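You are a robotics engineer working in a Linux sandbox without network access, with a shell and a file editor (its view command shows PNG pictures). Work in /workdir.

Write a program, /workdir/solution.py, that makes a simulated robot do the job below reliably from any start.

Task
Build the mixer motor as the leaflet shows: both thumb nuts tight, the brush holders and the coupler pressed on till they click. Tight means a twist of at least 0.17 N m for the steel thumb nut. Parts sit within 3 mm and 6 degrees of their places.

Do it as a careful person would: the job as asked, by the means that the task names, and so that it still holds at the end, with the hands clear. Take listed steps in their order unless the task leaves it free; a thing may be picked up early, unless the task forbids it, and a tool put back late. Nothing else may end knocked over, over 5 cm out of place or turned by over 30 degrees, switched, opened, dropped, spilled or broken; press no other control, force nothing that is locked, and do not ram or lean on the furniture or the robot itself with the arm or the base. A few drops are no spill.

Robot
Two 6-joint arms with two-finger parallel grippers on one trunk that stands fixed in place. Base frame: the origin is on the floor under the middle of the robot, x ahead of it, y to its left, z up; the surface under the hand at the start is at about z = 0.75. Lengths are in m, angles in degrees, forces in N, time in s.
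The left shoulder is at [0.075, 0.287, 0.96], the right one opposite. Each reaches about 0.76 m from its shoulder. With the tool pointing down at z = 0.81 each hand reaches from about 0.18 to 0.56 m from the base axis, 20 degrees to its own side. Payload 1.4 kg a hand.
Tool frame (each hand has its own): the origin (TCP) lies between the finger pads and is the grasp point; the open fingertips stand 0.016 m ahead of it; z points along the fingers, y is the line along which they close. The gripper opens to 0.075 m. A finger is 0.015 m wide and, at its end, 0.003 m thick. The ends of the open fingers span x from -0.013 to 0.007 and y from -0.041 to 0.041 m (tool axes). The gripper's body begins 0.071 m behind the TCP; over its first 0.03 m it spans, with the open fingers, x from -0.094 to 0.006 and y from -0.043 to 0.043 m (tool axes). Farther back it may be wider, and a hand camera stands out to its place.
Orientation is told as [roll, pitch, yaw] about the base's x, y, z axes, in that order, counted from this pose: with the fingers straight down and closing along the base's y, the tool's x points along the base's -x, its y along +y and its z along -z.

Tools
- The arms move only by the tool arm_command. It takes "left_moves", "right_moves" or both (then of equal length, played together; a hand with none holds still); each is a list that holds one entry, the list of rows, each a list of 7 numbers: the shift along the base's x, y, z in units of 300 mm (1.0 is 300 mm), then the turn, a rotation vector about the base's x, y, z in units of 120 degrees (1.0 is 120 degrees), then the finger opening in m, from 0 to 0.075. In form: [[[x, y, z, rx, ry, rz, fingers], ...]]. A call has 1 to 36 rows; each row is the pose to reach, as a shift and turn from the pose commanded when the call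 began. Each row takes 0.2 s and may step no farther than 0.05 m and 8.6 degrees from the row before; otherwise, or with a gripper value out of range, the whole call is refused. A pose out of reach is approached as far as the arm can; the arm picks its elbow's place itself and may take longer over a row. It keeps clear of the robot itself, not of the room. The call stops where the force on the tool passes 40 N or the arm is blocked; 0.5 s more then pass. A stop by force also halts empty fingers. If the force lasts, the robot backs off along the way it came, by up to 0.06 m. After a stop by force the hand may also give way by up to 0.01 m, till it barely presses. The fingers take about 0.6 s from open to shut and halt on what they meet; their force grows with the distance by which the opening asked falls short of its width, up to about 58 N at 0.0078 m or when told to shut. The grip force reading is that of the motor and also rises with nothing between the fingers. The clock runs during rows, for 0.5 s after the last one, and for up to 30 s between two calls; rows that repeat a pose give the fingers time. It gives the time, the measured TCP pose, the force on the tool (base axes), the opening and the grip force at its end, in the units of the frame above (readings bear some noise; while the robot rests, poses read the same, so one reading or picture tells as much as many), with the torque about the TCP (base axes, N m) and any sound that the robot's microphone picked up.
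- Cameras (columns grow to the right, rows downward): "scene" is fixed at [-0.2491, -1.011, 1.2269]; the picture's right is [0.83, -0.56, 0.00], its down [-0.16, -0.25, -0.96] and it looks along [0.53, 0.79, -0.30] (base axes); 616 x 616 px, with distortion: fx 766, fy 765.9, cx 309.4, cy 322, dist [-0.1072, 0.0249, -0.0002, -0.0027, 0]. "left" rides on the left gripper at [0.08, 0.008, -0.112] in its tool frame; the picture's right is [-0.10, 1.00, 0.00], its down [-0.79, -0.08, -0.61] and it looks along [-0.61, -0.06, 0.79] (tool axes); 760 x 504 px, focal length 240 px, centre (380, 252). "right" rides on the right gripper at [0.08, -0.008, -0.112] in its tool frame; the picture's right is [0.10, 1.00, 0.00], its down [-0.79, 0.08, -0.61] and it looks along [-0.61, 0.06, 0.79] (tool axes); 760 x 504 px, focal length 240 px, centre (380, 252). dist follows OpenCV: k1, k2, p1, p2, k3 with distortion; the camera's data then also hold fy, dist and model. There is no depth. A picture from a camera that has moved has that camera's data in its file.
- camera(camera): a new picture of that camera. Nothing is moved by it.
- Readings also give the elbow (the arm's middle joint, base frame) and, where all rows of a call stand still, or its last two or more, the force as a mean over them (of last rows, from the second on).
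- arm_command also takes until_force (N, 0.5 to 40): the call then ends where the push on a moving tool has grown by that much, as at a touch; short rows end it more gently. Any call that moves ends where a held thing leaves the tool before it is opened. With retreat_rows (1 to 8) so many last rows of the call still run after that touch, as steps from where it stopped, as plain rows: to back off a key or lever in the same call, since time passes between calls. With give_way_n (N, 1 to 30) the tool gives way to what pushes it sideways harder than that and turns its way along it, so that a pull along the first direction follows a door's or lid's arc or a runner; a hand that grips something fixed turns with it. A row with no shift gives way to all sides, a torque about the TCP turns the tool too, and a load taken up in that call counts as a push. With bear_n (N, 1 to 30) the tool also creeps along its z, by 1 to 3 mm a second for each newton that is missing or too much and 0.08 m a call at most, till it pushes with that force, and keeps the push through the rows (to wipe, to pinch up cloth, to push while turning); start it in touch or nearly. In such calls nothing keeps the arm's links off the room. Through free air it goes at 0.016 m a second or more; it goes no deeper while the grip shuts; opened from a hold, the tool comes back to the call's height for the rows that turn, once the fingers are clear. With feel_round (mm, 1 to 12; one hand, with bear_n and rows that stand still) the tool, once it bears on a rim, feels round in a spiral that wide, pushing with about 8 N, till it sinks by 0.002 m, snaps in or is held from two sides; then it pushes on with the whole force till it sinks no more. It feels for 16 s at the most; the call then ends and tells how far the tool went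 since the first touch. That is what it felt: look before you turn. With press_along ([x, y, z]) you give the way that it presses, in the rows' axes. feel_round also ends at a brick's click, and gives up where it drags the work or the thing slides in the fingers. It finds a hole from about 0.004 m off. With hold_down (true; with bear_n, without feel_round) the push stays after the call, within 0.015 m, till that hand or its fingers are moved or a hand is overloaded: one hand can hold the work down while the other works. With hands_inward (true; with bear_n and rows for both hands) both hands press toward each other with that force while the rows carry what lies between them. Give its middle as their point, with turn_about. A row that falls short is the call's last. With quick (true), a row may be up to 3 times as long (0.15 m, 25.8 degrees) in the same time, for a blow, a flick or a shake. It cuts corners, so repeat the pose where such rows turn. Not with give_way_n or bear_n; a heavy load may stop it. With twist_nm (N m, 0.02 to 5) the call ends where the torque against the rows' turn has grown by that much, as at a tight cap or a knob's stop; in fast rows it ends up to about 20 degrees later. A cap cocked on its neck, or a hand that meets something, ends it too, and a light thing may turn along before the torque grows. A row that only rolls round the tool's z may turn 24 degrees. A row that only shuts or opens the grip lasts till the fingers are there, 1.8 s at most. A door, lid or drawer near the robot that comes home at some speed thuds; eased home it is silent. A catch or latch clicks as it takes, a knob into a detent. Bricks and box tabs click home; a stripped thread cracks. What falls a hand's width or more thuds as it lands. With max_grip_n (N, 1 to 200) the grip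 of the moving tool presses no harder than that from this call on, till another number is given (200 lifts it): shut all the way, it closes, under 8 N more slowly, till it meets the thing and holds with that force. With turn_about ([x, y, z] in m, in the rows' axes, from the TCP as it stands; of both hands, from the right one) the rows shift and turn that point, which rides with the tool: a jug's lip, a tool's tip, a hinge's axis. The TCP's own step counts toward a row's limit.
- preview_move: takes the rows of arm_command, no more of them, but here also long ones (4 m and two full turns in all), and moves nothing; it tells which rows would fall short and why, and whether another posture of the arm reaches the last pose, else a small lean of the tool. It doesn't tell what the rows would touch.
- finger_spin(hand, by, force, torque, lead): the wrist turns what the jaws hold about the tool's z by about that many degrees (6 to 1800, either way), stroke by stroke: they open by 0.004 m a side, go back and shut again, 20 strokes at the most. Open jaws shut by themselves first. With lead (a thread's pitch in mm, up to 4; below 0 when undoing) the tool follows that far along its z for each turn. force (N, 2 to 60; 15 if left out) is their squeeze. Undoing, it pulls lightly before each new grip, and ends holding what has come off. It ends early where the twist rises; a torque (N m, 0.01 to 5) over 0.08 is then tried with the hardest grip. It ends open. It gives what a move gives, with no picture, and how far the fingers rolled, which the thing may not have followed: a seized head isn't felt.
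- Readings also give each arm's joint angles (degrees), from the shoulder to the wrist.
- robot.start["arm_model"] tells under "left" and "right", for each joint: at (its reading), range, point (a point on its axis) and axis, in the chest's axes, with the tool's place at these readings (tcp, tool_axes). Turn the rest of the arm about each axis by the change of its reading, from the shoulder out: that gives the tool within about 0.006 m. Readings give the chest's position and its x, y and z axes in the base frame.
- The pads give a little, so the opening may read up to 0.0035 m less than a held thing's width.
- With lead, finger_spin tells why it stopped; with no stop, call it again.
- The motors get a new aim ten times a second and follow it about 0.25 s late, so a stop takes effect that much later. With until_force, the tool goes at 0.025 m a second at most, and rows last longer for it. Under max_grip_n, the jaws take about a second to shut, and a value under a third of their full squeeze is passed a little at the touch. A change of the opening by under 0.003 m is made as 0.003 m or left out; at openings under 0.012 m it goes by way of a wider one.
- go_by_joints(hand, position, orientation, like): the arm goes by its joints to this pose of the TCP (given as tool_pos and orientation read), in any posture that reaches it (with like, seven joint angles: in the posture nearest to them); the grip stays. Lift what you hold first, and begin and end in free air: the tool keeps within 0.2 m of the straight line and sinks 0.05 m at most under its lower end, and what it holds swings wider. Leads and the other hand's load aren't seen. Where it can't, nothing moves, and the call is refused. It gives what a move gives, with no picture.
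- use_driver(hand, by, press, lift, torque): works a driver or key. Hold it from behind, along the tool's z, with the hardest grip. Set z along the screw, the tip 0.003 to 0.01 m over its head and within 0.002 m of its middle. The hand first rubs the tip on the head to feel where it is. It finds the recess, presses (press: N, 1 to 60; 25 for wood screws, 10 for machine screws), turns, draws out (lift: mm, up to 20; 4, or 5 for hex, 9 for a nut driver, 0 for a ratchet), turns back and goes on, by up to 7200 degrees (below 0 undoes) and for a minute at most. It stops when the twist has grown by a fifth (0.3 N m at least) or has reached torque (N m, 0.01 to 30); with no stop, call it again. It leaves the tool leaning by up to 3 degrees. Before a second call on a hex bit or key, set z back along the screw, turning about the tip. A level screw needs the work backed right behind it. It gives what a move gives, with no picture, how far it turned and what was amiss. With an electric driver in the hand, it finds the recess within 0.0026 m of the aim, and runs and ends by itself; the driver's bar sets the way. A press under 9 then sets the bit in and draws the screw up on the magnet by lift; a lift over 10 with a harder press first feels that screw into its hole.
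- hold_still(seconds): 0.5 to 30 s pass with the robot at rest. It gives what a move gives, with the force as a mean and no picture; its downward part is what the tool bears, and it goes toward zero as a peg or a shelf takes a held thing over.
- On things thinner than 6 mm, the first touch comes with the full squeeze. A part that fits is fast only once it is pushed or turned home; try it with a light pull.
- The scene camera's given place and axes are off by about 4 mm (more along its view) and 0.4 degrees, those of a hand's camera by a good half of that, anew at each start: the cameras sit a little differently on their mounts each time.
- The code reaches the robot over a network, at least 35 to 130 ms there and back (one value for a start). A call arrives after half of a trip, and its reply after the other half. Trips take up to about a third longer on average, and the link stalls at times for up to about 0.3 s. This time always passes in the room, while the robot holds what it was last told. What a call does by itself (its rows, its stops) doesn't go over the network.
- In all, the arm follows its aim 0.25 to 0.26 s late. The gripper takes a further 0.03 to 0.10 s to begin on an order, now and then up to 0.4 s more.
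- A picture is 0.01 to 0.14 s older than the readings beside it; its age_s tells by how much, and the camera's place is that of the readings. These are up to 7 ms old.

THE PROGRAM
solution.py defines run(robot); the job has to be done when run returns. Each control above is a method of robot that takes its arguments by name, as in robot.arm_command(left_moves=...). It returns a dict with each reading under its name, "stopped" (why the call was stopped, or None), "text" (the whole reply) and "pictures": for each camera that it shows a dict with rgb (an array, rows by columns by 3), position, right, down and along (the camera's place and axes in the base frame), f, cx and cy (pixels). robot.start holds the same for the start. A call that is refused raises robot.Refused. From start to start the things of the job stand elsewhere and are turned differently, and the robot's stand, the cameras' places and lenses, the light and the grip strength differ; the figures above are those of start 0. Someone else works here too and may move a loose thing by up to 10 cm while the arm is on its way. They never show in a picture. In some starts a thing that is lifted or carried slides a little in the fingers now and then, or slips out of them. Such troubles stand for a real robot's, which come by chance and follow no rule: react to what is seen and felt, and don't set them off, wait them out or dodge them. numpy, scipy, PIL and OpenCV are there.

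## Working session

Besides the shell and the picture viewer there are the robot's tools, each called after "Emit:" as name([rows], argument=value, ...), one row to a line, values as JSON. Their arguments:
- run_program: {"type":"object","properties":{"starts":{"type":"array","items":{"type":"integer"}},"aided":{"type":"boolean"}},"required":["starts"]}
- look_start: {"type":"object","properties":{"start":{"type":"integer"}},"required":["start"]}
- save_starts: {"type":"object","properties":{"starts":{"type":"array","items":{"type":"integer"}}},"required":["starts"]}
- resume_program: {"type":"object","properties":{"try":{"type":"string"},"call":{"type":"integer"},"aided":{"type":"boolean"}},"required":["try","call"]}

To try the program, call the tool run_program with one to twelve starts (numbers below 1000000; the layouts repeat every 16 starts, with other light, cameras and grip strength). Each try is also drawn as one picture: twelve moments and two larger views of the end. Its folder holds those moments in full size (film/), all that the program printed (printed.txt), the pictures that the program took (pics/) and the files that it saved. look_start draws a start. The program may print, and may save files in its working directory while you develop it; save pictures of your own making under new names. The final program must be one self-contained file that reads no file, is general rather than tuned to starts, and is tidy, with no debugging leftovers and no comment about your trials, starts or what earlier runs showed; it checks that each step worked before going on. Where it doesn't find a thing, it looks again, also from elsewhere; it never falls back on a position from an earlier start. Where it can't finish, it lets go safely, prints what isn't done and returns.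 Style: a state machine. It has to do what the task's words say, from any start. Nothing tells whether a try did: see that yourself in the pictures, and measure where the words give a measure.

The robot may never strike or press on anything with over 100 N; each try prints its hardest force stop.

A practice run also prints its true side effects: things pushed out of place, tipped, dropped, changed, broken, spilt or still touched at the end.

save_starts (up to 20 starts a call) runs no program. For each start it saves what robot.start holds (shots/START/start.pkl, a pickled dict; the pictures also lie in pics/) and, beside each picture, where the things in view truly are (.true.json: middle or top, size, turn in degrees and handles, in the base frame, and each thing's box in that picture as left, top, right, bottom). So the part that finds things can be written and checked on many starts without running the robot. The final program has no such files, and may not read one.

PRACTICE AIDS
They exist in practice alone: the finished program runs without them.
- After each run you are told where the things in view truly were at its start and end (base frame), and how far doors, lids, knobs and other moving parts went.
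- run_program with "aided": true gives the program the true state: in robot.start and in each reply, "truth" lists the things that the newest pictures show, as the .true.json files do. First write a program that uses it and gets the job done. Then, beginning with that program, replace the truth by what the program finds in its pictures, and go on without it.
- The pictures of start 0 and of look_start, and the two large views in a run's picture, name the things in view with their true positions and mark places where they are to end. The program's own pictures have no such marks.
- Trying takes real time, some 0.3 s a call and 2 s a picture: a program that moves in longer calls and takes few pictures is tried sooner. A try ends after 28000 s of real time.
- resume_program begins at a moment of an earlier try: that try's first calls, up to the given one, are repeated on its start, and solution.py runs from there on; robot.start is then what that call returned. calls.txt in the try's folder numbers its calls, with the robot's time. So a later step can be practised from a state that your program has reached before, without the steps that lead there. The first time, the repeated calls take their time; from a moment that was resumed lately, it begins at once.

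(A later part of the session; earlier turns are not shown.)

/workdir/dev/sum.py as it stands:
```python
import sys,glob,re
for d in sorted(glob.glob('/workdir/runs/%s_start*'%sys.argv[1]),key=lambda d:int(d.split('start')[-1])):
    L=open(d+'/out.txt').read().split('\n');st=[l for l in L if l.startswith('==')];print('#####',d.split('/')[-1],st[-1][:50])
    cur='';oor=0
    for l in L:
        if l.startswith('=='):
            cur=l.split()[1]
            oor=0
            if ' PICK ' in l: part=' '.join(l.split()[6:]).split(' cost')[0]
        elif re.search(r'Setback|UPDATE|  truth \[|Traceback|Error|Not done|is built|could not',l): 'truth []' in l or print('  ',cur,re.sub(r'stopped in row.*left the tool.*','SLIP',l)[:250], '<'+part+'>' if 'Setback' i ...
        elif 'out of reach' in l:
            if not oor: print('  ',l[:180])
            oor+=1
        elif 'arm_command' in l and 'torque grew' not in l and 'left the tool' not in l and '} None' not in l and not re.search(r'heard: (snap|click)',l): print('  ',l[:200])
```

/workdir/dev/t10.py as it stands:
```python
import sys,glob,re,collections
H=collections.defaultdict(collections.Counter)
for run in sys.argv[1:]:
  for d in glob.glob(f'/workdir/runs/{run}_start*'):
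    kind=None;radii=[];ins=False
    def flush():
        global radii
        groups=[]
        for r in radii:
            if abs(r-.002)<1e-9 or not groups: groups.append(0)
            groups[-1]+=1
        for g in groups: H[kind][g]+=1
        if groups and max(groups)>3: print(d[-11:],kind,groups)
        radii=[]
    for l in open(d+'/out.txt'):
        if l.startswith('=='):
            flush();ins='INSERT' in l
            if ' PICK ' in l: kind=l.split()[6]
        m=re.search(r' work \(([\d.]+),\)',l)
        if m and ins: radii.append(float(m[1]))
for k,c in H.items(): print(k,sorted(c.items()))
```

Emit:
run_program(starts=[88,89,90,91,92,93,94,95], aided=true)

```text
start 88: the program ran to its end; ended at 1261 s after 692 calls; force stops 0; side effects: none; picture: runs/039_start88/film.png
truly, at the start (base frame, m): motor frame middle [0.457, 0.093, 0.804], turned -1.0 degrees; ball bearing middle [0.275, 0.144, 0.755], turned -81.0 degrees; ball bearing middle [0.277, 0.278, 0.755], turned 145.0 degrees; long brass pillar middle [0.363, -0.06, 0.769], turned -92.0 degrees; short blue pillar middle [0.355, 0.11, 0.76], turned 33.0 degrees; long brass pillar middle [0.319, -0.1, 0.769], turned 34.0 degrees; short blue pillar middle [0.454, -0.043, 0.76], turned -79.0 degrees; stator middle [0.498, 0.392, 0.766], turned -62.0 degrees; armature middle [0.381, -0.111, 0.811], turned 146.0 degrees; bearing bridge middle [0.384, 0.237, 0.756], turned -113.0 degrees; cooling fan middle [0.486, 0.278, 0.759], turned -78.0 degrees; brush holder middle [0.317, 0.038, 0.758], turned -142.0 degrees; steel thumb nut middle [0.512, -0.343, 0.757], turned 37.0 degrees; brush holder middle [0.551, -0.188, 0.758], turned -178.0 degrees; steel thumb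 nut middle [0.398, 0.01, 0.757], turned 118.0 degrees; black coupler middle [0.343, 0.394, 0.759], turned 19.0 degrees
truly, at the end (base frame, m): motor frame middle [0.39, 0.095, 0.804], turned -29.0 degrees; ball bearing middle [0.391, 0.095, 0.855], turned -76.0 degrees; ball bearing middle [0.391, 0.095, 0.774], turned 125.0 degrees; long brass pillar middle [0.425, 0.075, 0.783], turned -86.0 degrees; short blue pillar middle [0.425, 0.076, 0.832], turned 34.0 degrees; long brass pillar middle [0.356, 0.114, 0.783], turned 100.0 degrees; short blue pillar middle [0.356, 0.114, 0.832], turned 124.0 degrees; stator middle [0.391, 0.095, 0.812], turned 151.0 degrees; armature middle [0.391, 0.095, 0.829], turned 159.0 degrees; bearing bridge middle [0.391, 0.095, 0.848], turned 152.0 degrees; cooling fan middle [0.391, 0.095, 0.869], turned -120.0 degrees; brush holder middle [0.377, 0.071, 0.782], turned -29.0 degrees; steel thumb nut middle [0.355, 0.114, 0.857], turned 147.0 degrees; steel thumb nut middle [0.426, 0.076, 0.857], turned -93.0 degrees; black coupler middle [0.391, 0.095, 0.888], turned 46.0 degrees; peg board middle [0.495, -0.175, 0.761], turned -90.0 degrees
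end State.END left 0 t 1260.8 calls 692 real 1548

start 89: the program ran to its end; ended at 1359 s after 765 calls; force stops 0; side effects: none; picture: runs/039_start89/film.png
truly, at the start (base frame, m): motor frame middle [0.525, -0.003, 0.804], turned 180.0 degrees; ball bearing middle [0.41, -0.077, 0.755], turned 44.0 degrees; ball bearing middle [0.38, 0.135, 0.755], turned -65.0 degrees; long brass pillar middle [0.615, -0.352, 0.769], turned 138.0 degrees; short blue pillar middle [0.407, -0.023, 0.76], turned -90.0 degrees; long brass pillar middle [0.479, -0.365, 0.769], turned 57.0 degrees; short blue pillar middle [0.34, -0.064, 0.76], turned -29.0 degrees; stator middle [0.354, 0.395, 0.766], turned 14.0 degrees; armature middle [0.348, -0.205, 0.811], turned -38.0 degrees; bearing bridge middle [0.54, 0.269, 0.756], turned -104.0 degrees; cooling fan middle [0.373, 0.274, 0.759], turned -12.0 degrees; brush holder middle [0.512, 0.086, 0.758], turned -17.0 degrees; steel thumb nut middle [0.475, -0.292, 0.757], turned -76.0 degrees; brush holder middle [0.584, 0.132, 0.758], turned -46.0 degrees; steel thumb nut middle [0.604, -0.237, 0.757], turned -1.0 degrees; black coupler middle [0.594, 0.37, 0.759], turned 50.0 degrees
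truly, at the end (base frame, m): motor frame middle [0.407, 0.06, 0.804], turned -161.0 degrees; ball bearing middle [0.407, 0.06, 0.774], turned 41.0 degrees; ball bearing middle [0.406, 0.061, 0.855], turned -72.0 degrees; long brass pillar middle [0.445, 0.073, 0.783], turned 136.0 degrees; short blue pillar middle [0.369, 0.048, 0.832], turned 79.0 degrees; long brass pillar middle [0.37, 0.048, 0.783], turned 86.0 degrees; short blue pillar middle [0.445, 0.073, 0.832], turned -40.0 degrees; stator middle [0.406, 0.06, 0.812], turned 19.0 degrees; armature middle [0.406, 0.061, 0.829], turned 11.0 degrees; bearing bridge middle [0.407, 0.06, 0.848], turned -161.0 degrees; cooling fan middle [0.406, 0.061, 0.869], turned -11.0 degrees; brush holder middle [0.416, 0.033, 0.782], turned 19.0 degrees; steel thumb nut middle [0.445, 0.073, 0.857], turned -53.0 degrees; brush holder middle [0.398, 0.086, 0.782], turned 19.0 degrees; steel thumb nut middle [0.369, 0.047, 0.857], turned -96.0 degrees; black coupler middle [0.406, 0.061, 0.888], turned -4.0 degrees
end State.END left 0 t 1358.9 calls 765 real 1735

start 90: the program ran to its end; ended at 1374 s after 790 calls; force stops 0; side effects: none; picture: runs/039_start90/film.png
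truly, at the start (base frame, m): motor frame middle [0.524, -0.036, 0.804], turned -95.0 degrees; ball bearing middle [0.359, -0.032, 0.755], turned 46.0 degrees; ball bearing middle [0.407, -0.25, 0.755], turned -153.0 degrees; long brass pillar middle [0.443, -0.056, 0.769], turned 112.0 degrees; short blue pillar middle [0.624, -0.318, 0.76], turned 142.0 degrees; long brass pillar middle [0.462, -0.185, 0.769], turned -164.0 degrees; short blue pillar middle [0.608, -0.054, 0.76], turned -127.0 degrees; stator middle [0.518, 0.242, 0.766], turned -148.0 degrees; armature middle [0.341, -0.265, 0.811], turned 119.0 degrees; bearing bridge middle [0.384, 0.049, 0.756], turned 152.0 degrees; cooling fan middle [0.583, 0.121, 0.759], turned -62.0 degrees; brush holder middle [0.468, 0.07, 0.758], turned -168.0 degrees; steel thumb nut middle [0.539, -0.451, 0.757], turned -70.0 degrees; brush holder middle [0.396, -0.107, 0.758], turned -114.0 degrees; steel thumb nut middle [0.492, -0.302, 0.757], turned 178.0 degrees; black coupler middle [0.358, 0.126, 0.759], turned 46.0 degrees
truly, at the end (base frame, m): motor frame middle [0.401, -0.108, 0.804], turned -134.0 degrees; ball bearing middle [0.401, -0.107, 0.774], turned 106.0 degrees; ball bearing middle [0.401, -0.108, 0.855], turned -144.0 degrees; long brass pillar middle [0.373, -0.136, 0.783], turned 116.0 degrees; short blue pillar middle [0.429, -0.078, 0.832], turned 159.0 degrees; long brass pillar middle [0.429, -0.079, 0.783], turned -155.0 degrees; short blue pillar middle [0.373, -0.136, 0.832], turned -127.0 degrees; stator middle [0.401, -0.108, 0.812], turned -134.0 degrees; armature middle [0.401, -0.108, 0.829], turned 124.0 degrees; bearing bridge middle [0.401, -0.108, 0.848], turned -134.0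 degrees; cooling fan middle [0.401, -0.108, 0.869], turned -131.0 degrees; brush holder middle [0.421, -0.127, 0.783], turned 46.0 degrees; steel thumb nut middle [0.429, -0.079, 0.857], turned -28.0 degrees; brush holder middle [0.381, -0.088, 0.783], turned -134.0 degrees; steel thumb nut middle [0.373, -0.136, 0.857], turned 135.0 degrees; black coupler middle [0.401, -0.108, 0.888], turned 43.0 degrees
end State.END left 0 t 1373.7 calls 790 real 1570

start 91: the program ran to its end; ended at 1350 s after 753 calls; force stops 0; side effects: none; picture: runs/039_start91/film.png
truly, at the start (base frame, m): motor frame middle [0.502, -0.035, 0.804], turned 82.0 degrees; ball bearing middle [0.32, -0.027, 0.755], turned -135.0 degrees; ball bearing middle [0.411, -0.019, 0.755], turned 130.0 degrees; long brass pillar middle [0.369, -0.422, 0.769], turned 37.0 degrees; short blue pillar middle [0.506, -0.377, 0.76], turned -49.0 degrees; long brass pillar middle [0.339, -0.085, 0.769], turned 83.0 degrees; short blue pillar middle [0.363, -0.305, 0.76], turned -158.0 degrees; stator middle [0.47, 0.129, 0.766], turned -1.0 degrees; armature middle [0.417, -0.265, 0.811], turned 33.0 degrees; bearing bridge middle [0.279, -0.151, 0.756], turned -95.0 degrees; cooling fan middle [0.488, 0.221, 0.759], turned 92.0 degrees; brush holder middle [0.36, 0.083, 0.758], turned 69.0 degrees; steel thumb nut middle [0.387, -0.095, 0.757], turned -3.0 degrees; brush holder middle [0.376, -0.194, 0.758], turned 8.0 degrees; steel thumb nut middle [0.574, -0.265, 0.757], turned -71.0 degrees; black coupler middle [0.376, 0.218, 0.759], turned -81.0 degrees
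truly, at the end (base frame, m): motor frame middle [0.393, 0.027, 0.804], turned 57.0 degrees; ball bearing middle [0.393, 0.027, 0.774], turned -63.0 degrees; ball bearing middle [0.393, 0.027, 0.855], turned 66.0 degrees; long brass pillar middle [0.371, -0.006, 0.783], turned 60.0 degrees; short blue pillar middle [0.371, -0.006, 0.832], turned -130.0 degrees; stator middle [0.393, 0.027, 0.812], turned 57.0 degrees; armature middle [0.393, 0.027, 0.829], turned 95.0 degrees; bearing bridge middle [0.393, 0.027, 0.848], turned -124.0 degrees; cooling fan middle [0.393, 0.027, 0.869], turned 88.0 degrees; brush holder middle [0.416, 0.011, 0.783], turned -123.0 degrees; steel thumb nut middle [0.371, -0.007, 0.857], turned 115.0 degrees; brush holder middle [0.37, 0.042, 0.782], turned 57.0 degrees; steel thumb nut middle [0.415, 0.06, 0.857], turned 72.0 degrees; black coupler middle [0.393, 0.027, 0.888], turned -36.0 degrees; peg board middle [0.495, -0.225, 0.761], turned -90.0 degrees; casing middle [0.562, 0.59, 0.759], turned -95.0 degrees
end State.END left 0 t 1349.8 calls 753 real 1661

start 92: the program ran to its end; ended at 1302 s after 756 calls; force stops 0; side effects: none; picture: runs/039_start92/film.png
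truly, at the start (base frame, m): motor frame middle [0.516, 0.033, 0.804], turned -153.0 degrees; ball bearing middle [0.404, 0.051, 0.755], turned -144.0 degrees; ball bearing middle [0.348, 0.275, 0.755], turned -97.0 degrees; long brass pillar middle [0.385, -0.009, 0.769], turned 49.0 degrees; short blue pillar middle [0.579, -0.261, 0.76], turned -44.0 degrees; long brass pillar middle [0.509, -0.08, 0.777], turned 103.0 degrees; short blue pillar middle [0.579, -0.181, 0.76], turned 61.0 degrees; stator middle [0.473, 0.186, 0.766], turned 31.0 degrees; armature middle [0.46, -0.269, 0.811], turned 105.0 degrees; bearing bridge middle [0.446, 0.285, 0.756], turned -162.0 degrees; cooling fan middle [0.549, 0.303, 0.759], turned 7.0 degrees; brush holder middle [0.59, -0.341, 0.758], turned 163.0 degrees; steel thumb nut middle [0.336, -0.008, 0.757], turned -71.0 degrees; brush holder middle [0.378, -0.316, 0.758], turned 91.0 degrees; steel thumb nut middle [0.372, -0.098, 0.757], turned 129.0 degrees; black coupler middle [0.36, 0.113, 0.759], turned -62.0 degrees
truly, at the end (base frame, m): motor frame middle [0.4, 0.025, 0.804], turned -123.0 degrees; ball bearing middle [0.401, 0.025, 0.774], turned -44.0 degrees; long brass pillar middle [0.379, -0.009, 0.783], turned 46.0 degrees; long brass pillar middle [0.423, 0.058, 0.783], turned 113.0 degrees; short blue pillar middle [0.423, 0.058, 0.832], turned 118.0 degrees; stator middle [0.4, 0.024, 0.812], turned 57.0 degrees; armature middle [0.401, 0.025, 0.829], turned 178.0 degrees; bearing bridge middle [0.4, 0.024, 0.848], turned -124.0 degrees; cooling fan middle [0.401, 0.024, 0.869], turned -3.0 degrees; brush holder middle [0.424, 0.009, 0.783], turned -123.0 degrees; steel thumb nut middle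 [0.422, 0.058, 0.857], turned -130.0 degrees; brush holder middle [0.377, 0.04, 0.783], turned 57.0 degrees; steel thumb nut middle [0.379, -0.009, 0.857], turned 61.0 degrees; black coupler middle [0.401, 0.025, 0.888], turned -67.0 degrees
end State.END left 0 t 1301.8 calls 756 real 1598

start 93: the program ran to its end; ended at 1266 s after 683 calls; force stops 0; side effects: none; picture: runs/039_start93/film.png
truly, at the start (base frame, m): motor frame middle [0.419, 0.102, 0.804], turned -96.0 degrees; ball bearing middle [0.259, 0.059, 0.755], turned 102.0 degrees; ball bearing middle [0.313, 0.04, 0.755], turned -39.0 degrees; long brass pillar middle [0.51, 0.135, 0.769], turned 95.0 degrees; short blue pillar middle [0.326, 0.25, 0.76], turned -145.0 degrees; long brass pillar middle [0.504, 0.049, 0.769], turned 107.0 degrees; short blue pillar middle [0.495, -0.328, 0.76], turned -175.0 degrees; stator middle [0.208, 0.166, 0.766], turned -143.0 degrees; armature middle [0.375, -0.057, 0.811], turned -110.0 degrees; bearing bridge middle [0.384, 0.269, 0.756], turned -93.0 degrees; cooling fan middle [0.304, 0.326, 0.759], turned -160.0 degrees; brush holder middle [0.393, -0.268, 0.758], turned 15.0 degrees; steel thumb nut middle [0.233, -0.128, 0.757], turned 45.0 degrees; brush holder middle [0.249, -0.288, 0.758], turned -100.0 degrees; steel thumb nut middle [0.509, -0.142, 0.757], turned -73.0 degrees; black coupler middle [0.296, 0.125, 0.759], turned -178.0 degrees
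truly, at the end (base frame, m): motor frame middle [0.371, 0.063, 0.804], turned -119.0 degrees; ball bearing middle [0.371, 0.062, 0.855], turned 97.0 degrees; ball bearing middle [0.371, 0.063, 0.774], turned 151.0 degrees; long brass pillar middle [0.391, 0.098, 0.783], turned 129.0 degrees; short blue pillar middle [0.352, 0.028, 0.832], turned 146.0 degrees; long brass pillar middle [0.352, 0.028, 0.783], turned 126.0 degrees; short blue pillar middle [0.391, 0.098, 0.832], turned -84.0 degrees; stator middle [0.37, 0.063, 0.812], turned -119.0 degrees; armature middle [0.371, 0.062, 0.829], turned -118.0 degrees; bearing bridge middle [0.371, 0.062, 0.848], turned -119.0 degrees; cooling fan middle [0.371, 0.062, 0.869], turned -180.0 degrees; steel thumb nut middle [0.351, 0.028, 0.857], turned -33.0 degrees; brush holder middle [0.346, 0.077, 0.783], turned 61.0 degrees; steel thumb nut middle [0.39, 0.098, 0.857], turned -59.0 degrees; black coupler middle [0.371, 0.062, 0.888], turned 171.0 degrees; casing middle [0.512, 0.69, 0.759], turned -95.0 degrees
end State.END left 0 t 1265.5 calls 683 real 1511

start 94: the program ran to its end; ended at 1385 s after 777 calls; force stops 0; side effects: none; picture: runs/039_start94/film.png
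truly, at the start (base frame, m): motor frame middle [0.495, 0.077, 0.804], turned 29.0 degrees; ball bearing middle [0.44, 0.366, 0.755], turned -9.0 degrees; ball bearing middle [0.363, 0.405, 0.755], turned -134.0 degrees; long brass pillar middle [0.342, 0.038, 0.769], turned 152.0 degrees; short blue pillar middle [0.476, -0.244, 0.76], turned 31.0 degrees; long brass pillar middle [0.508, -0.312, 0.769], turned -40.0 degrees; short blue pillar middle [0.486, -0.15, 0.76], turned -46.0 degrees; stator middle [0.568, 0.231, 0.766], turned -81.0 degrees; armature middle [0.35, -0.147, 0.811], turned 31.0 degrees; bearing bridge middle [0.448, 0.267, 0.756], turned 122.0 degrees; cooling fan middle [0.548, 0.372, 0.759], turned -32.0 degrees; brush holder middle [0.442, -0.031, 0.758], turned -58.0 degrees; steel thumb nut middle [0.353, 0.151, 0.757], turned 155.0 degrees; brush holder middle [0.602, -0.075, 0.758], turned 53.0 degrees; steel thumb nut middle [0.413, -0.262, 0.757], turned -131.0 degrees; black coupler middle [0.616, 0.451, 0.759], turned 157.0 degrees
truly, at the end (base frame, m): motor frame middle [0.405, 0.019, 0.804], turned 54.0 degrees; ball bearing middle [0.405, 0.018, 0.855], turned 4.0 degrees; ball bearing middle [0.405, 0.019, 0.774], turned -54.0 degrees; long brass pillar middle [0.428, 0.05, 0.783], turned 135.0 degrees; short blue pillar middle [0.381, -0.013, 0.832], turned -55.0 degrees; long brass pillar middle [0.381, -0.013, 0.783], turned -59.0 degrees; short blue pillar middle [0.428, 0.051, 0.832], turned 14.0 degrees; stator middle [0.404, 0.019, 0.812], turned -126.0 degrees; armature middle [0.405, 0.018, 0.829], turned 67.0 degrees; bearing bridge middle [0.405, 0.018, 0.848], turned 54.0 degrees; cooling fan middle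 [0.404, 0.018, 0.869], turned -39.0 degrees; brush holder middle [0.382, 0.035, 0.783], turned -126.0 degrees; steel thumb nut middle [0.381, -0.014, 0.857], turned -127.0 degrees; brush holder middle [0.428, 0.002, 0.782], turned 54.0 degrees; steel thumb nut middle [0.428, 0.051, 0.857], turned -115.0 degrees; black coupler middle [0.405, 0.018, 0.888], turned -150.0 degrees
end State.END left 0 t 1385.3 calls 777 real 1615

start 95: the program ran to its end; ended at 1347 s after 731 calls; force stops 0; side effects: none; picture: runs/039_start95/film.png
truly, at the start (base frame, m): motor frame middle [0.28, -0.198, 0.804], turned -135.0 degrees; ball bearing middle [0.535, 0.158, 0.755], turned 96.0 degrees; ball bearing middle [0.494, 0.209, 0.755], turned -37.0 degrees; long brass pillar middle [0.353, 0.037, 0.769], turned -39.0 degrees; short blue pillar middle [0.405, 0.015, 0.76], turned -28.0 degrees; long brass pillar middle [0.385, -0.221, 0.769], turned 151.0 degrees; short blue pillar middle [0.495, 0.035, 0.76], turned 178.0 degrees; stator middle [0.503, 0.321, 0.766], turned 24.0 degrees; armature middle [0.354, -0.02, 0.811], turned 76.0 degrees; bearing bridge middle [0.374, 0.251, 0.756], turned 161.0 degrees; cooling fan middle [0.367, 0.453, 0.759], turned 108.0 degrees; brush holder middle [0.505, 0.094, 0.758], turned 147.0 degrees; steel thumb nut middle [0.55, -0.149, 0.757], turned -103.0 degrees; brush holder middle [0.272, 0.058, 0.758], turned -53.0 degrees; steel thumb nut middle [0.542, 0.008, 0.757], turned -146.0 degrees; black coupler middle [0.411, 0.161, 0.759], turned -159.0 degrees
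truly, at the end (base frame, m): motor frame middle [0.325, -0.162, 0.804], turned -132.0 degrees; ball bearing middle [0.324, -0.162, 0.855], turned 26.0 degrees; ball bearing middle [0.325, -0.163, 0.774], turned -12.0 degrees; long brass pillar middle [0.298, -0.192, 0.783], turned -35.0 degrees; long brass pillar middle [0.352, -0.132, 0.783], turned 142.0 degrees; short blue pillar middle [0.298, -0.191, 0.832], turned 162.0 degrees; stator middle [0.324, -0.162, 0.812], turned 48.0 degrees; armature middle [0.325, -0.162, 0.829], turned 80.0 degrees; bearing bridge middle [0.324, -0.162, 0.848], turned 48.0 degrees; cooling fan middle [0.324, -0.162, 0.869], turned 47.0 degrees; brush holder middle [0.304, -0.143, 0.782], turned -131.0 degrees; steel thumb nut middle [0.351, -0.132, 0.857], turned 87.0 degrees; brush holder middle [0.345, -0.181, 0.783], turned 48.0 degrees; steel thumb nut middle [0.298, -0.191, 0.857], turned -93.0 degrees; black coupler middle [0.325, -0.162, 0.888], turned 102.0 degrees
end State.END left 0 t 1346.6 calls 731 real 1612
```

```bash
cd /workdir && python3 dev/sum.py 039 | cut -c1-260 | head -60; python3 dev/t10.py 039; grep -c "heard: snap" runs/039_start*/out.txt; grep -c UNSETTLED runs/039_start*/out.txt
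```

```text
##### 039_start88 == #689 FINISH t=1256 real=1546 cpu=86 
   #689 The motor is built. 
##### 039_start89 == #762 FINISH t=1353 real=1732 cpu=76 
   #762 The motor is built. 
##### 039_start90 == #787 FINISH t=1368 real=1567 cpu=79 
   #787 The motor is built. 
##### 039_start91 == #750 FINISH t=1344 real=1658 cpu=90 
   #150 Setback in PICK: the brush holder is not where it was <brush holder right pitch -44 pinch 1>
   #155    #165 UPDATE lost [] found [('brush holder', array([ 0.43, -0.17,  0.76]), (90,7.9))] missing [] 
   #750 The motor is built. 
##### 039_start92 == #753 FINISH t=1296 real=1594 cpu=83 
   #753 The motor is built. 
##### 039_start93 == #680 FINISH t=1260 real=1507 cpu=85 
   #680 The motor is built. 
##### 039_start94 == #774 FINISH t=1379 real=1613 cpu=91 
   #774 The motor is built. 
##### 039_start95 == #727 FINISH t=1337 real=1608 cpu=119 
   #196 Setback in BRING: the left hand was stopped: SLIP <brush holder left pitch 56 pinch 1>
   #197    #207 UPDATE lost [] found [('brush holder', array([0.28, 0.07, 0.76]), (90,7.9))] missing [] 
   #301 Setback in BRING: the left hand was stopped: SLIP <stator left pitch 4 pinch 0>
   #302    #312 UPDATE lost [] found [('stator', array([0.46, 0.22, 0.77]), (0,0))] missing [] 
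   #727 The motor is built. 
bearing [(1, 24), (2, 1)]
brush [(1, 24)]
brass [(1, 17), (2, 1)]
stator [(1, 10), (2, 1)]
armature [(1, 25)]
blue [(1, 17)]
bridge [(1, 16), (2, 1)]
thumb [(1, 18)]
fan [(1, 8)]
coupler [(1, 8)]
runs/039_start88/out.txt:3
runs/039_start89/out.txt:3
runs/039_start90/out.txt:3
runs/039_start91/out.txt:3
runs/039_start92/out.txt:3
runs/039_start93/out.txt:3
runs/039_start94/out.txt:3
runs/039_start95/out.txt:3
runs/039_start88/out.txt:0
runs/039_start89/out.txt:1
runs/039_start90/out.txt:0
runs/039_start91/out.txt:0
runs/039_start92/out.txt:0
runs/039_start93/out.txt:1
runs/039_start94/out.txt:1
runs/039_start95/out.txt:0
```

```bash
cd /workdir && cat src/a_geometry.py src/b_shape.py src/c_catalog.py
```

```text
"""Builds the mixer motor as its leaflet shows.

The hand cameras look round the bench, which calibrates the arms and finds the parts by their edges. A state machine
(Job) then takes the parts to their seats one by one, and checks each of them by sight, feel or sound.
"""
import re
from copy import copy
from dataclasses import dataclass, replace
from enum import Enum, auto
from functools import cached_property, lru_cache
from itertools import cycle, islice, product

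import cv2
import numpy as np
from scipy import sparse
from scipy.sparse.csgraph import connected_components
from scipy.spatial import ConvexHull, cKDTree
from scipy.spatial.transform import Rotation

MM = 1e-3
UP = np.array([0.0, 0.0, 1.0])
BENCH = 0.75
STEP = np.array([MM, MM, MM, np.radians(1), np.radians(1), np.radians(1)])      # a pose step in mm and degrees


# ---------------------------------------------------------------- geometry

def pose(rotation=np.eye(3), position=(0, 0, 0)):
    T = np.zeros(np.broadcast_shapes(np.shape(rotation)[:-2], np.shape(position)[:-1]) + (4, 4))
    T[..., :3, :3], T[..., :3, 3], T[..., 3, 3] = rotation, position, 1
    return T


def turn(vector):
    return Rotation.from_rotvec(vector).as_matrix()


def turn_vector(rotation):
    return Rotation.from_matrix(rotation).as_rotvec()


def about(axis, degrees):
    c, s = np.cos(np.radians(degrees)), np.sin(np.radians(degrees))
    i, j = (("xyz".index(axis) + k) % 3 for k in (1, 2))
    R = np.tile(np.eye(3), np.shape(degrees) + (1, 1))
    R[..., i, i], R[..., i, j], R[..., j, i], R[..., j, j] = c, -s, s, c
    return R


def inverse(T):
    return np.linalg.inv(T)


def carry(T, points):
    """Points given in T's axes, in the axes that T is given in. With many T, one set of points for each."""
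    origin = T[:3, 3] if T.ndim == 2 else T[..., None, :3, 3]
    return np.asarray(points) @ np.swapaxes(T[..., :3, :3], -1, -2) + origin


def shifted(T, shift):
    return pose(T[..., :3, :3], T[..., :3, 3] + shift)


def nudged(T, step):
    """T shifted by step[:3] and turned about its own origin by step[3:]."""
    return pose(turn(step[..., 3:]) @ T[..., :3, :3], T[..., :3, 3] + step[..., :3])


def gap(A, B):
    """The step that nudges A to B."""
    turning = turn_vector(B[..., :3, :3] @ np.swapaxes(A[..., :3, :3], -1, -2))
    return np.concatenate([B[..., :3, 3] - A[..., :3, 3], turning], -1)


def heading(T):
    return angle(T[..., 1, 0], T[..., 0, 0])


def angle(y, x):
    return np.degrees(np.arctan2(y, x))


def wrap(degrees, period=360):
    return (degrees + period / 2) % period - period / 2


def length(v):
    return np.linalg.norm(v, axis=-1)


def unit(v):
    return v / np.maximum(length(v), 1e-12)[..., None]


def half_spaces(points):
    """Rows [n, d] of the convex hull of points: n.p + d < 0 inside."""
    return np.unique(ConvexHull(points).equations.round(7), axis=0)


# ---------------------------------------------------------------- shapes

class Shape:
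    """Edges, solids and colour marks of a thing. Built in mm, kept in m."""

    def __init__(self, spacing=2.0):
        self.spacing = spacing
        self.points, self.tangents, self.skin, self.marks = np.zeros((4, 0, 3))
        self.barrels, self.solids, self.colour = [], [], None

    def _edge(self, points, tangents):
        self.points = np.vstack([self.points, points * MM])
        self.tangents = np.vstack([self.tangents, tangents])
        return self

    def line(self, a, b):
        a, b = np.array(a, float), np.array(b, float)
        n = max(1, round(length(b - a) / self.spacing))
        return self._edge(a + (b - a) * (np.arange(n)[:, None] + 0.5) / n, np.tile(unit(b - a), (n, 1)))

    def loop(self, corners, *heights):
        for z in heights:
            for a, b in zip(corners, np.roll(corners, -1, 0)):
                self.line([*a, z], [*b, z])
        return self

    def posts(self, corners, z0, z1):
        for corner in corners:
            self.line([*corner, z0], [*corner, z1])
        return self

    def circle(self, r, *heights, at=(0, 0), arc=(0, 360)):
        span = arc[1] - arc[0]
        n = max(round(12 * span / 360), round(np.radians(span) * r / self.spacing))
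        a = np.radians(arc[0] + span * (np.arange(n) + 0.5) / n)
        for z in heights:
            self._edge(np.c_[at[0] + r * np.cos(a), at[1] + r * np.sin(a), np.full(n, z)],
                       np.c_[-np.sin(a), np.cos(a), np.zeros(n)])
        return self

    def prism(self, corners, z0, z1):
        """A convex solid: it hides what lies behind it and is in the gripper's way."""
        self.solids.append(half_spaces(np.array([[*c, z] for c in corners for z in (z0, z1)]) * MM))
        middle = np.mean(corners, 0)
        rim = np.vstack([spaced(a, b, 7)[:-1] for a, b in zip(corners, np.roll(corners, -1, 0))])
        rings = int(length(rim - middle).min() / 9) + 1
        lid = np.vstack([middle + (rim - middle) * k / rings for k in range(1, rings + 1)])
        layers = [at_height(rim, z) for z in spaced(z0, z1, 8)[:-1]] + [at_height(lid, z1)]
        self.skin = np.vstack([self.skin] + [layer * MM for layer in layers])
        return self

    def barrel(self, r, z0, z1, at=(0, 0)):
        """An upright cylinder; its two outline edges depend on the view."""
        heights = spaced(z0, z1, min(self.spacing, (z1 - z0) / 3))[1:-1]
        self.barrels.append((np.array([[*at, z] for z in heights]) * MM, r * MM))
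        return self.prism(ring(r, 6 if r < 5 else 12, at), z0, z1)

    def rim(self, r, z):
        """A thin round wall's top: it is in the gripper's way, but hides nothing."""
        self.skin = np.vstack([self.skin, at_height(ring(r, 32), z) * MM])
        return self

    def paint(self, colour, corners, *heights):
        self.colour = np.array(colour)
        self.marks = np.vstack([self.marks, np.array([[*c, z] for c in corners for z in heights]) * MM])
        return self

    def join(self, other, T):
        """Takes in another shape, placed at T."""
        self._edge(carry(T, other.points) / MM, other.tangents @ T[:3, :3].T)
        self.skin = np.vstack([self.skin, carry(T, other.skin)])
        self.barrels += [(carry(T, centres), r) for centres, r in other.barrels]
        self.solids += [planes @ inverse(T) for planes in other.solids]
        return self

    def outline(self, eye):
        """Edge points and tangents that show from eye, in the shape's own axes."""
        points, tangents = [self.points], [self.tangents]
        for centres, r in self.barrels:
            axis = unit(centres[-1] - centres[0])
            across = np.cross(axis, eye - centres[0])
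            c, across = r / max(length(across), r), unit(across)
            for side in (1, -1):
                points.append(centres + r * (c * np.cross(across, axis) + side * np.sqrt(1 - c * c) * across))
                tangents.append(np.tile(axis, (len(centres), 1)))
        points, tangents = np.vstack(points), np.vstack(tangents)
        shown = ~hidden(eye, points, self.solids)
        return points[shown], tangents[shown]


def spaced(a, b, step):
    """Even steps from a to b, both included."""
    return np.linspace(a, b, int(np.ceil(np.linalg.norm(np.subtract(b, a)) / step)) + 1)


def at_height(spots, z):
    return np.insert(spots, 2, z, axis=-1)


def ring(r, n, at=(0, 0)):
    a = np.arange(n) * 2 * np.pi / n
    return np.c_[at[0] + r * np.cos(a), at[1] + r * np.sin(a)]


def rectangle(half_x, half_y, at=(0, 0)):
    return mirrored([(half_x, half_y)]) + at


def mirrored(quarter):
    """A polygon from the corners of its first quadrant."""
    q = np.array(quarter, float)
    return np.vstack([q, q[::-1] * [-1, 1], -q, q[::-1] * [1, -1]])


def hidden(eye, points, solids, skin=0.6 * MM):
    """Which points lie behind one of the convex solids (shrunk by skin), seen from eye."""
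    out = np.zeros(len(points), bool)
    for planes in solids:
        start = planes[:, :3] @ eye + planes[:, 3] + skin
        slope = (points - eye) @ planes[:, :3].T
        slope[np.abs(slope) < 1e-9] = 1e-9
        cut = -start / slope
        enter = np.where(slope < 0, cut, 0).max(1)
        leave = np.where(slope > 0, cut, 1).min(1)
        out |= enter < np.minimum(leave, 1)
    return out


# ---------------------------------------------------------------- the parts

STUD_X, STUD_TOP, SOCKET_Y = 40, 108, 28      # mm, in the frame's axes
PLANK, BLOCK, PLATE_TOP = 8, 22, 14           # mm, the tops of the peg board, its block and the frame's plate
RED, GOLD, NAVY, COPPER = (180, 93, 78), (102, 73, 34), (56, 59, 80), (178, 98, 56)
STEEL, SLATE, BLACK = (185, 180, 170), (66, 58, 53), (52, 41, 30)


def frame_shape():
    plate = mirrored([(64.3, 38.5), (62.7, 42.7), (58.5, 44.25)])
    shape = Shape(3.0).loop(plate, 2.4, 12.6).prism(plate, 0, 13.2)
    shape.spacing = 2.0
    shape.circle(17, 23.2).circle(13.2, 22.4).circle(6, 18.5).barrel(16.9, 14, 18.5)
    shape.prism(ring(13, 8), 18, 18.7).rim(15, 24)
    for side in (1, -1):
        block = rectangle(9.95, 11.45, (0, side * SOCKET_Y))
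        shape.loop(block, 14.2, 28.9).loop(rectangle(5.2, 7.2, (0, side * SOCKET_Y)), 29.8).prism(block, 14, 29.4)
        shape.barrel(2.87, 14, STUD_TOP - 3, (side * STUD_X, 0)).circle(1.5, STUD_TOP - 0.3, at=(side * STUD_X, 0))
        shape.prism(ring(1.5, 3, (side * STUD_X, 0)), STUD_TOP - 3, STUD_TOP)
    return shape


def bearing_shape():
    shape = Shape().circle(12.9, 0.5, 9.4).barrel(12.9, 0.3, 9.6)
    return shape.circle(10.35, 0, 10).circle(6.9, 0, 10).circle(4.3, 0.6, 9.4).paint(RED, ring(8.6, 12), 0, 10)


def pillar_shape(height, colour):
    shape = Shape().circle(6.87, 0.6, height - 0.7).circle(3.5, 0.5, height - 0.5).barrel(6.9, 0.3, height - 0.3)
    return shape.paint(colour, ring(6.9, 12), 0.35 * height, 0.65 * height)


def holder_shape():
    body, peg = rectangle(7.3, 11.7), rectangle(4.1, 6.8)
    shape = Shape().loop(body, 9.5, 22.7).posts(body, 10.5, 21.5).prism(rectangle(7.6, 11.9), 9.2, 22.8)
    shape.loop(peg, 0.3).posts(peg, 1, 9).prism(peg, 0, 9)
    for side, (half, y) in product((1, -1), ((4.1, 14.0), (2.5, 15.4))):
        face = [(x, side * y, z) for x, z in rectangle(half, half, (0, 16.1))]
        for a, b in zip(face, face[1:] + face[:1]):
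            shape.line(a, b)
    shape.prism(rectangle(4.1, 14.2), 12, 20.2)
    return shape.paint(SLATE, rectangle(7.8, 6), 12, 16, 20).paint(SLATE, rectangle(3, 6), 23)


def stator_shape():
    core = mirrored([(47.9, 8.9), (21.8, 27.9)])
    shape = Shape(2.5).loop(core, 6.5, 25.8).posts(core, 7, 25).prism(core, 6.3, 26.2).circle(18.25, 6.3, 26.3)
    for side in (1, -1):
        shape.circle(3.1, 6.3, 26.3, at=(side * STUD_X, 0))
        winding = [(x, side * y) for x, y in ((-18, 17), (-9, 26), (9, 26), (18, 17))]
        shape.prism(winding, 26.2, 32).prism(winding, 1, 6.3)
    return shape


def armature_shape():
    shape = Shape().barrel(3.8, 2, 10).barrel(6.5, 10, 13).barrel(9.7, 15, 27).barrel(15, 28, 33)
    shape.barrel(16.9, 34.5, 53.5).barrel(14.5, 54, 59.5).prism(ring(10, 8), 59, 62).barrel(6.5, 63, 73)
    shape.barrel(3.75, 73, 121.5).circle(9.7, 15).circle(16.9, 34.5, 53.5).circle(15.3, 54.5).circle(14.5, 59.5)
    shape.circle(6.5, 63, 73).circle(2.7, 122.7)
    return shape.paint(COPPER, ring(11, 12), 62).paint(COPPER, ring(9.7, 12), 21).paint(COPPER, ring(13, 12), 28)


def bridge_shape():
    plate = mirrored([(50, 8), (14, 19)])
    shape = Shape(2.5).loop(plate, 0.2, 6.8).prism(plate, 0, 7)
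    shape.circle(16.86, 12.3).circle(13.25, 11.2).prism(ring(16.86, 12), 7, 11.3).rim(15, 13)
    for side in (1, -1):
        shape.circle(3.2, 0, 7, at=(side * STUD_X, 0))
    return shape


def nut_shape():
    shape = Shape().circle(12.5, 4.5, 13.3).circle(2.95, 0.3, 13.6).barrel(12.5, 4.5, 13.7).barrel(7, 0, 4.5)
    return shape.paint(STEEL, ring(8.6, 12), 14)


def fan_shape():
    shape = Shape().circle(27.2, 8.4).circle(8.8, 17.2).circle(4.4, 17.8).prism(ring(27, 16), 6.3, 8.4)
    shape.prism(ring(8.5, 8), 0, 17.5)
    for direction in ring(1, 12):
        shape.line([*direction * 11, 18.4], [*direction * 26, 18.4])
    return shape.rim(27, 18)


def coupler_shape():
    shape = Shape().circle(14.8, 0.4).circle(14.1, 17).barrel(14.65, 0.3, 17.2)
    return shape.paint(BLACK, ring(14.85, 12), 5, 10)


def board_shape():
    plank, block = rectangle(99.7, 21.7), rectangle(21.7, 21.7, (78, 0))
    shape = Shape(3.0).loop(plank, 0.3, 7.8).prism(plank, 0, PLANK).loop(block, 21.8).prism(block, PLANK, BLOCK)
    for x in (-82, -44, -6, 32):
        shape.barrel(2.7, 8, 22, (x, 0))
    return shape.circle(4.4, 22, at=(78, 0))


@dataclass(frozen=True)
class Rest:
    """How a thing can lie: spun about its z, then tipped about y (degrees), with its origin this high (mm)."""
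    tip: float = 0
    lift: float = 0
    spin: float = 0

    @property
    def on_side(self):
        return self.tip % 180 > 0


UPRIGHT = Rest()


@dataclass(eq=False)
class Kind:
    name: str
    shape: Shape
    height: float                   # mm
    count: int = 1
    period: float = 0               # degrees after which it looks the same; 0 if it is round
    rests: tuple = (UPRIGHT,)       # how it can lie; the usual way first
    reversible: bool = False        # the same upside down

    def __post_init__(self):
        self.radius = length(self.shape.skin[:, :2]).max()
        self.middle = np.array([0, 0, self.height / 2 * MM])
        self.extent = length(self.shape.skin - self.middle).max()

    def resting(self, rest, yaw, spot):
        """Its pose with its middle over spot."""
        R = about("z", yaw) @ about("y", rest.tip) @ about("z", rest.spin)
        return pose(R, np.append(spot, BENCH + rest.lift * MM) - (R @ self.middle) * [1, 1, 0])


FRAME = Kind("frame", frame_shape(), STUD_TOP, period=180)
BEARING = Kind("bearing", bearing_shape(), 10, 2, rests=(UPRIGHT, Rest(90, 13)), reversible=True)
HOLDER = Kind("brush holder", holder_shape(), 23, 2, 180, rests=(Rest(90, 7.9), UPRIGHT, Rest(180, 23), Rest(55, 5.3, 90)))
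BRASS = Kind("brass pillar", pillar_shape(38, GOLD), 38, 2, rests=(UPRIGHT, Rest(90, 7)), reversible=True)
STATOR = Kind("stator", stator_shape(), 33, period=180)
ARMATURE = Kind("armature", armature_shape(), 123, rests=(UPRIGHT, Rest(90, 17.3)))
BLUE = Kind("blue pillar", pillar_shape(20, NAVY), 20, 2, rests=(UPRIGHT, Rest(90, 7)), reversible=True)
BRIDGE = Kind("bridge", bridge_shape(), 13, period=180)
NUT = Kind("thumb nut", nut_shape(), 14, 2, rests=(UPRIGHT, Rest(90, 12.5), Rest(180, 14)))
FAN = Kind("fan", fan_shape(), 18, period=30)
COUPLER = Kind("coupler", coupler_shape(), 18, rests=(UPRIGHT, Rest(90, 15), Rest(180, 18)))
BOARD = Kind("peg board", board_shape(), 22, period=360)
KINDS = (FRAME, BOARD, STATOR, BRIDGE, FAN, ARMATURE, BEARING, COUPLER, HOLDER, NUT, BRASS, BLUE)


@dataclass(eq=False)
class Thing:
    kind: Kind
    pose: np.ndarray
    rest: Rest = UPRIGHT

    @property
    def settled(self):
        """Its pose, put exactly at the height and tilt of its rest."""
        hinge = (self.pose[:3, :3] @ about("z", -self.rest.spin))[:, 1]
        return self.kind.resting(self.rest, angle(-hinge[0], hinge[1]), self.middle[:2])

    @property
    def middle(self):
        return carry(self.pose, self.kind.middle)

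    @property
    def skin(self):
        return carry(self.pose, self.kind.shape.skin)

    @property
    def turns(self):
        """Whether a turn about the vertical changes its looks."""
        return self.kind.period > 0 or abs(self.pose[2, 2]) < 0.9
```

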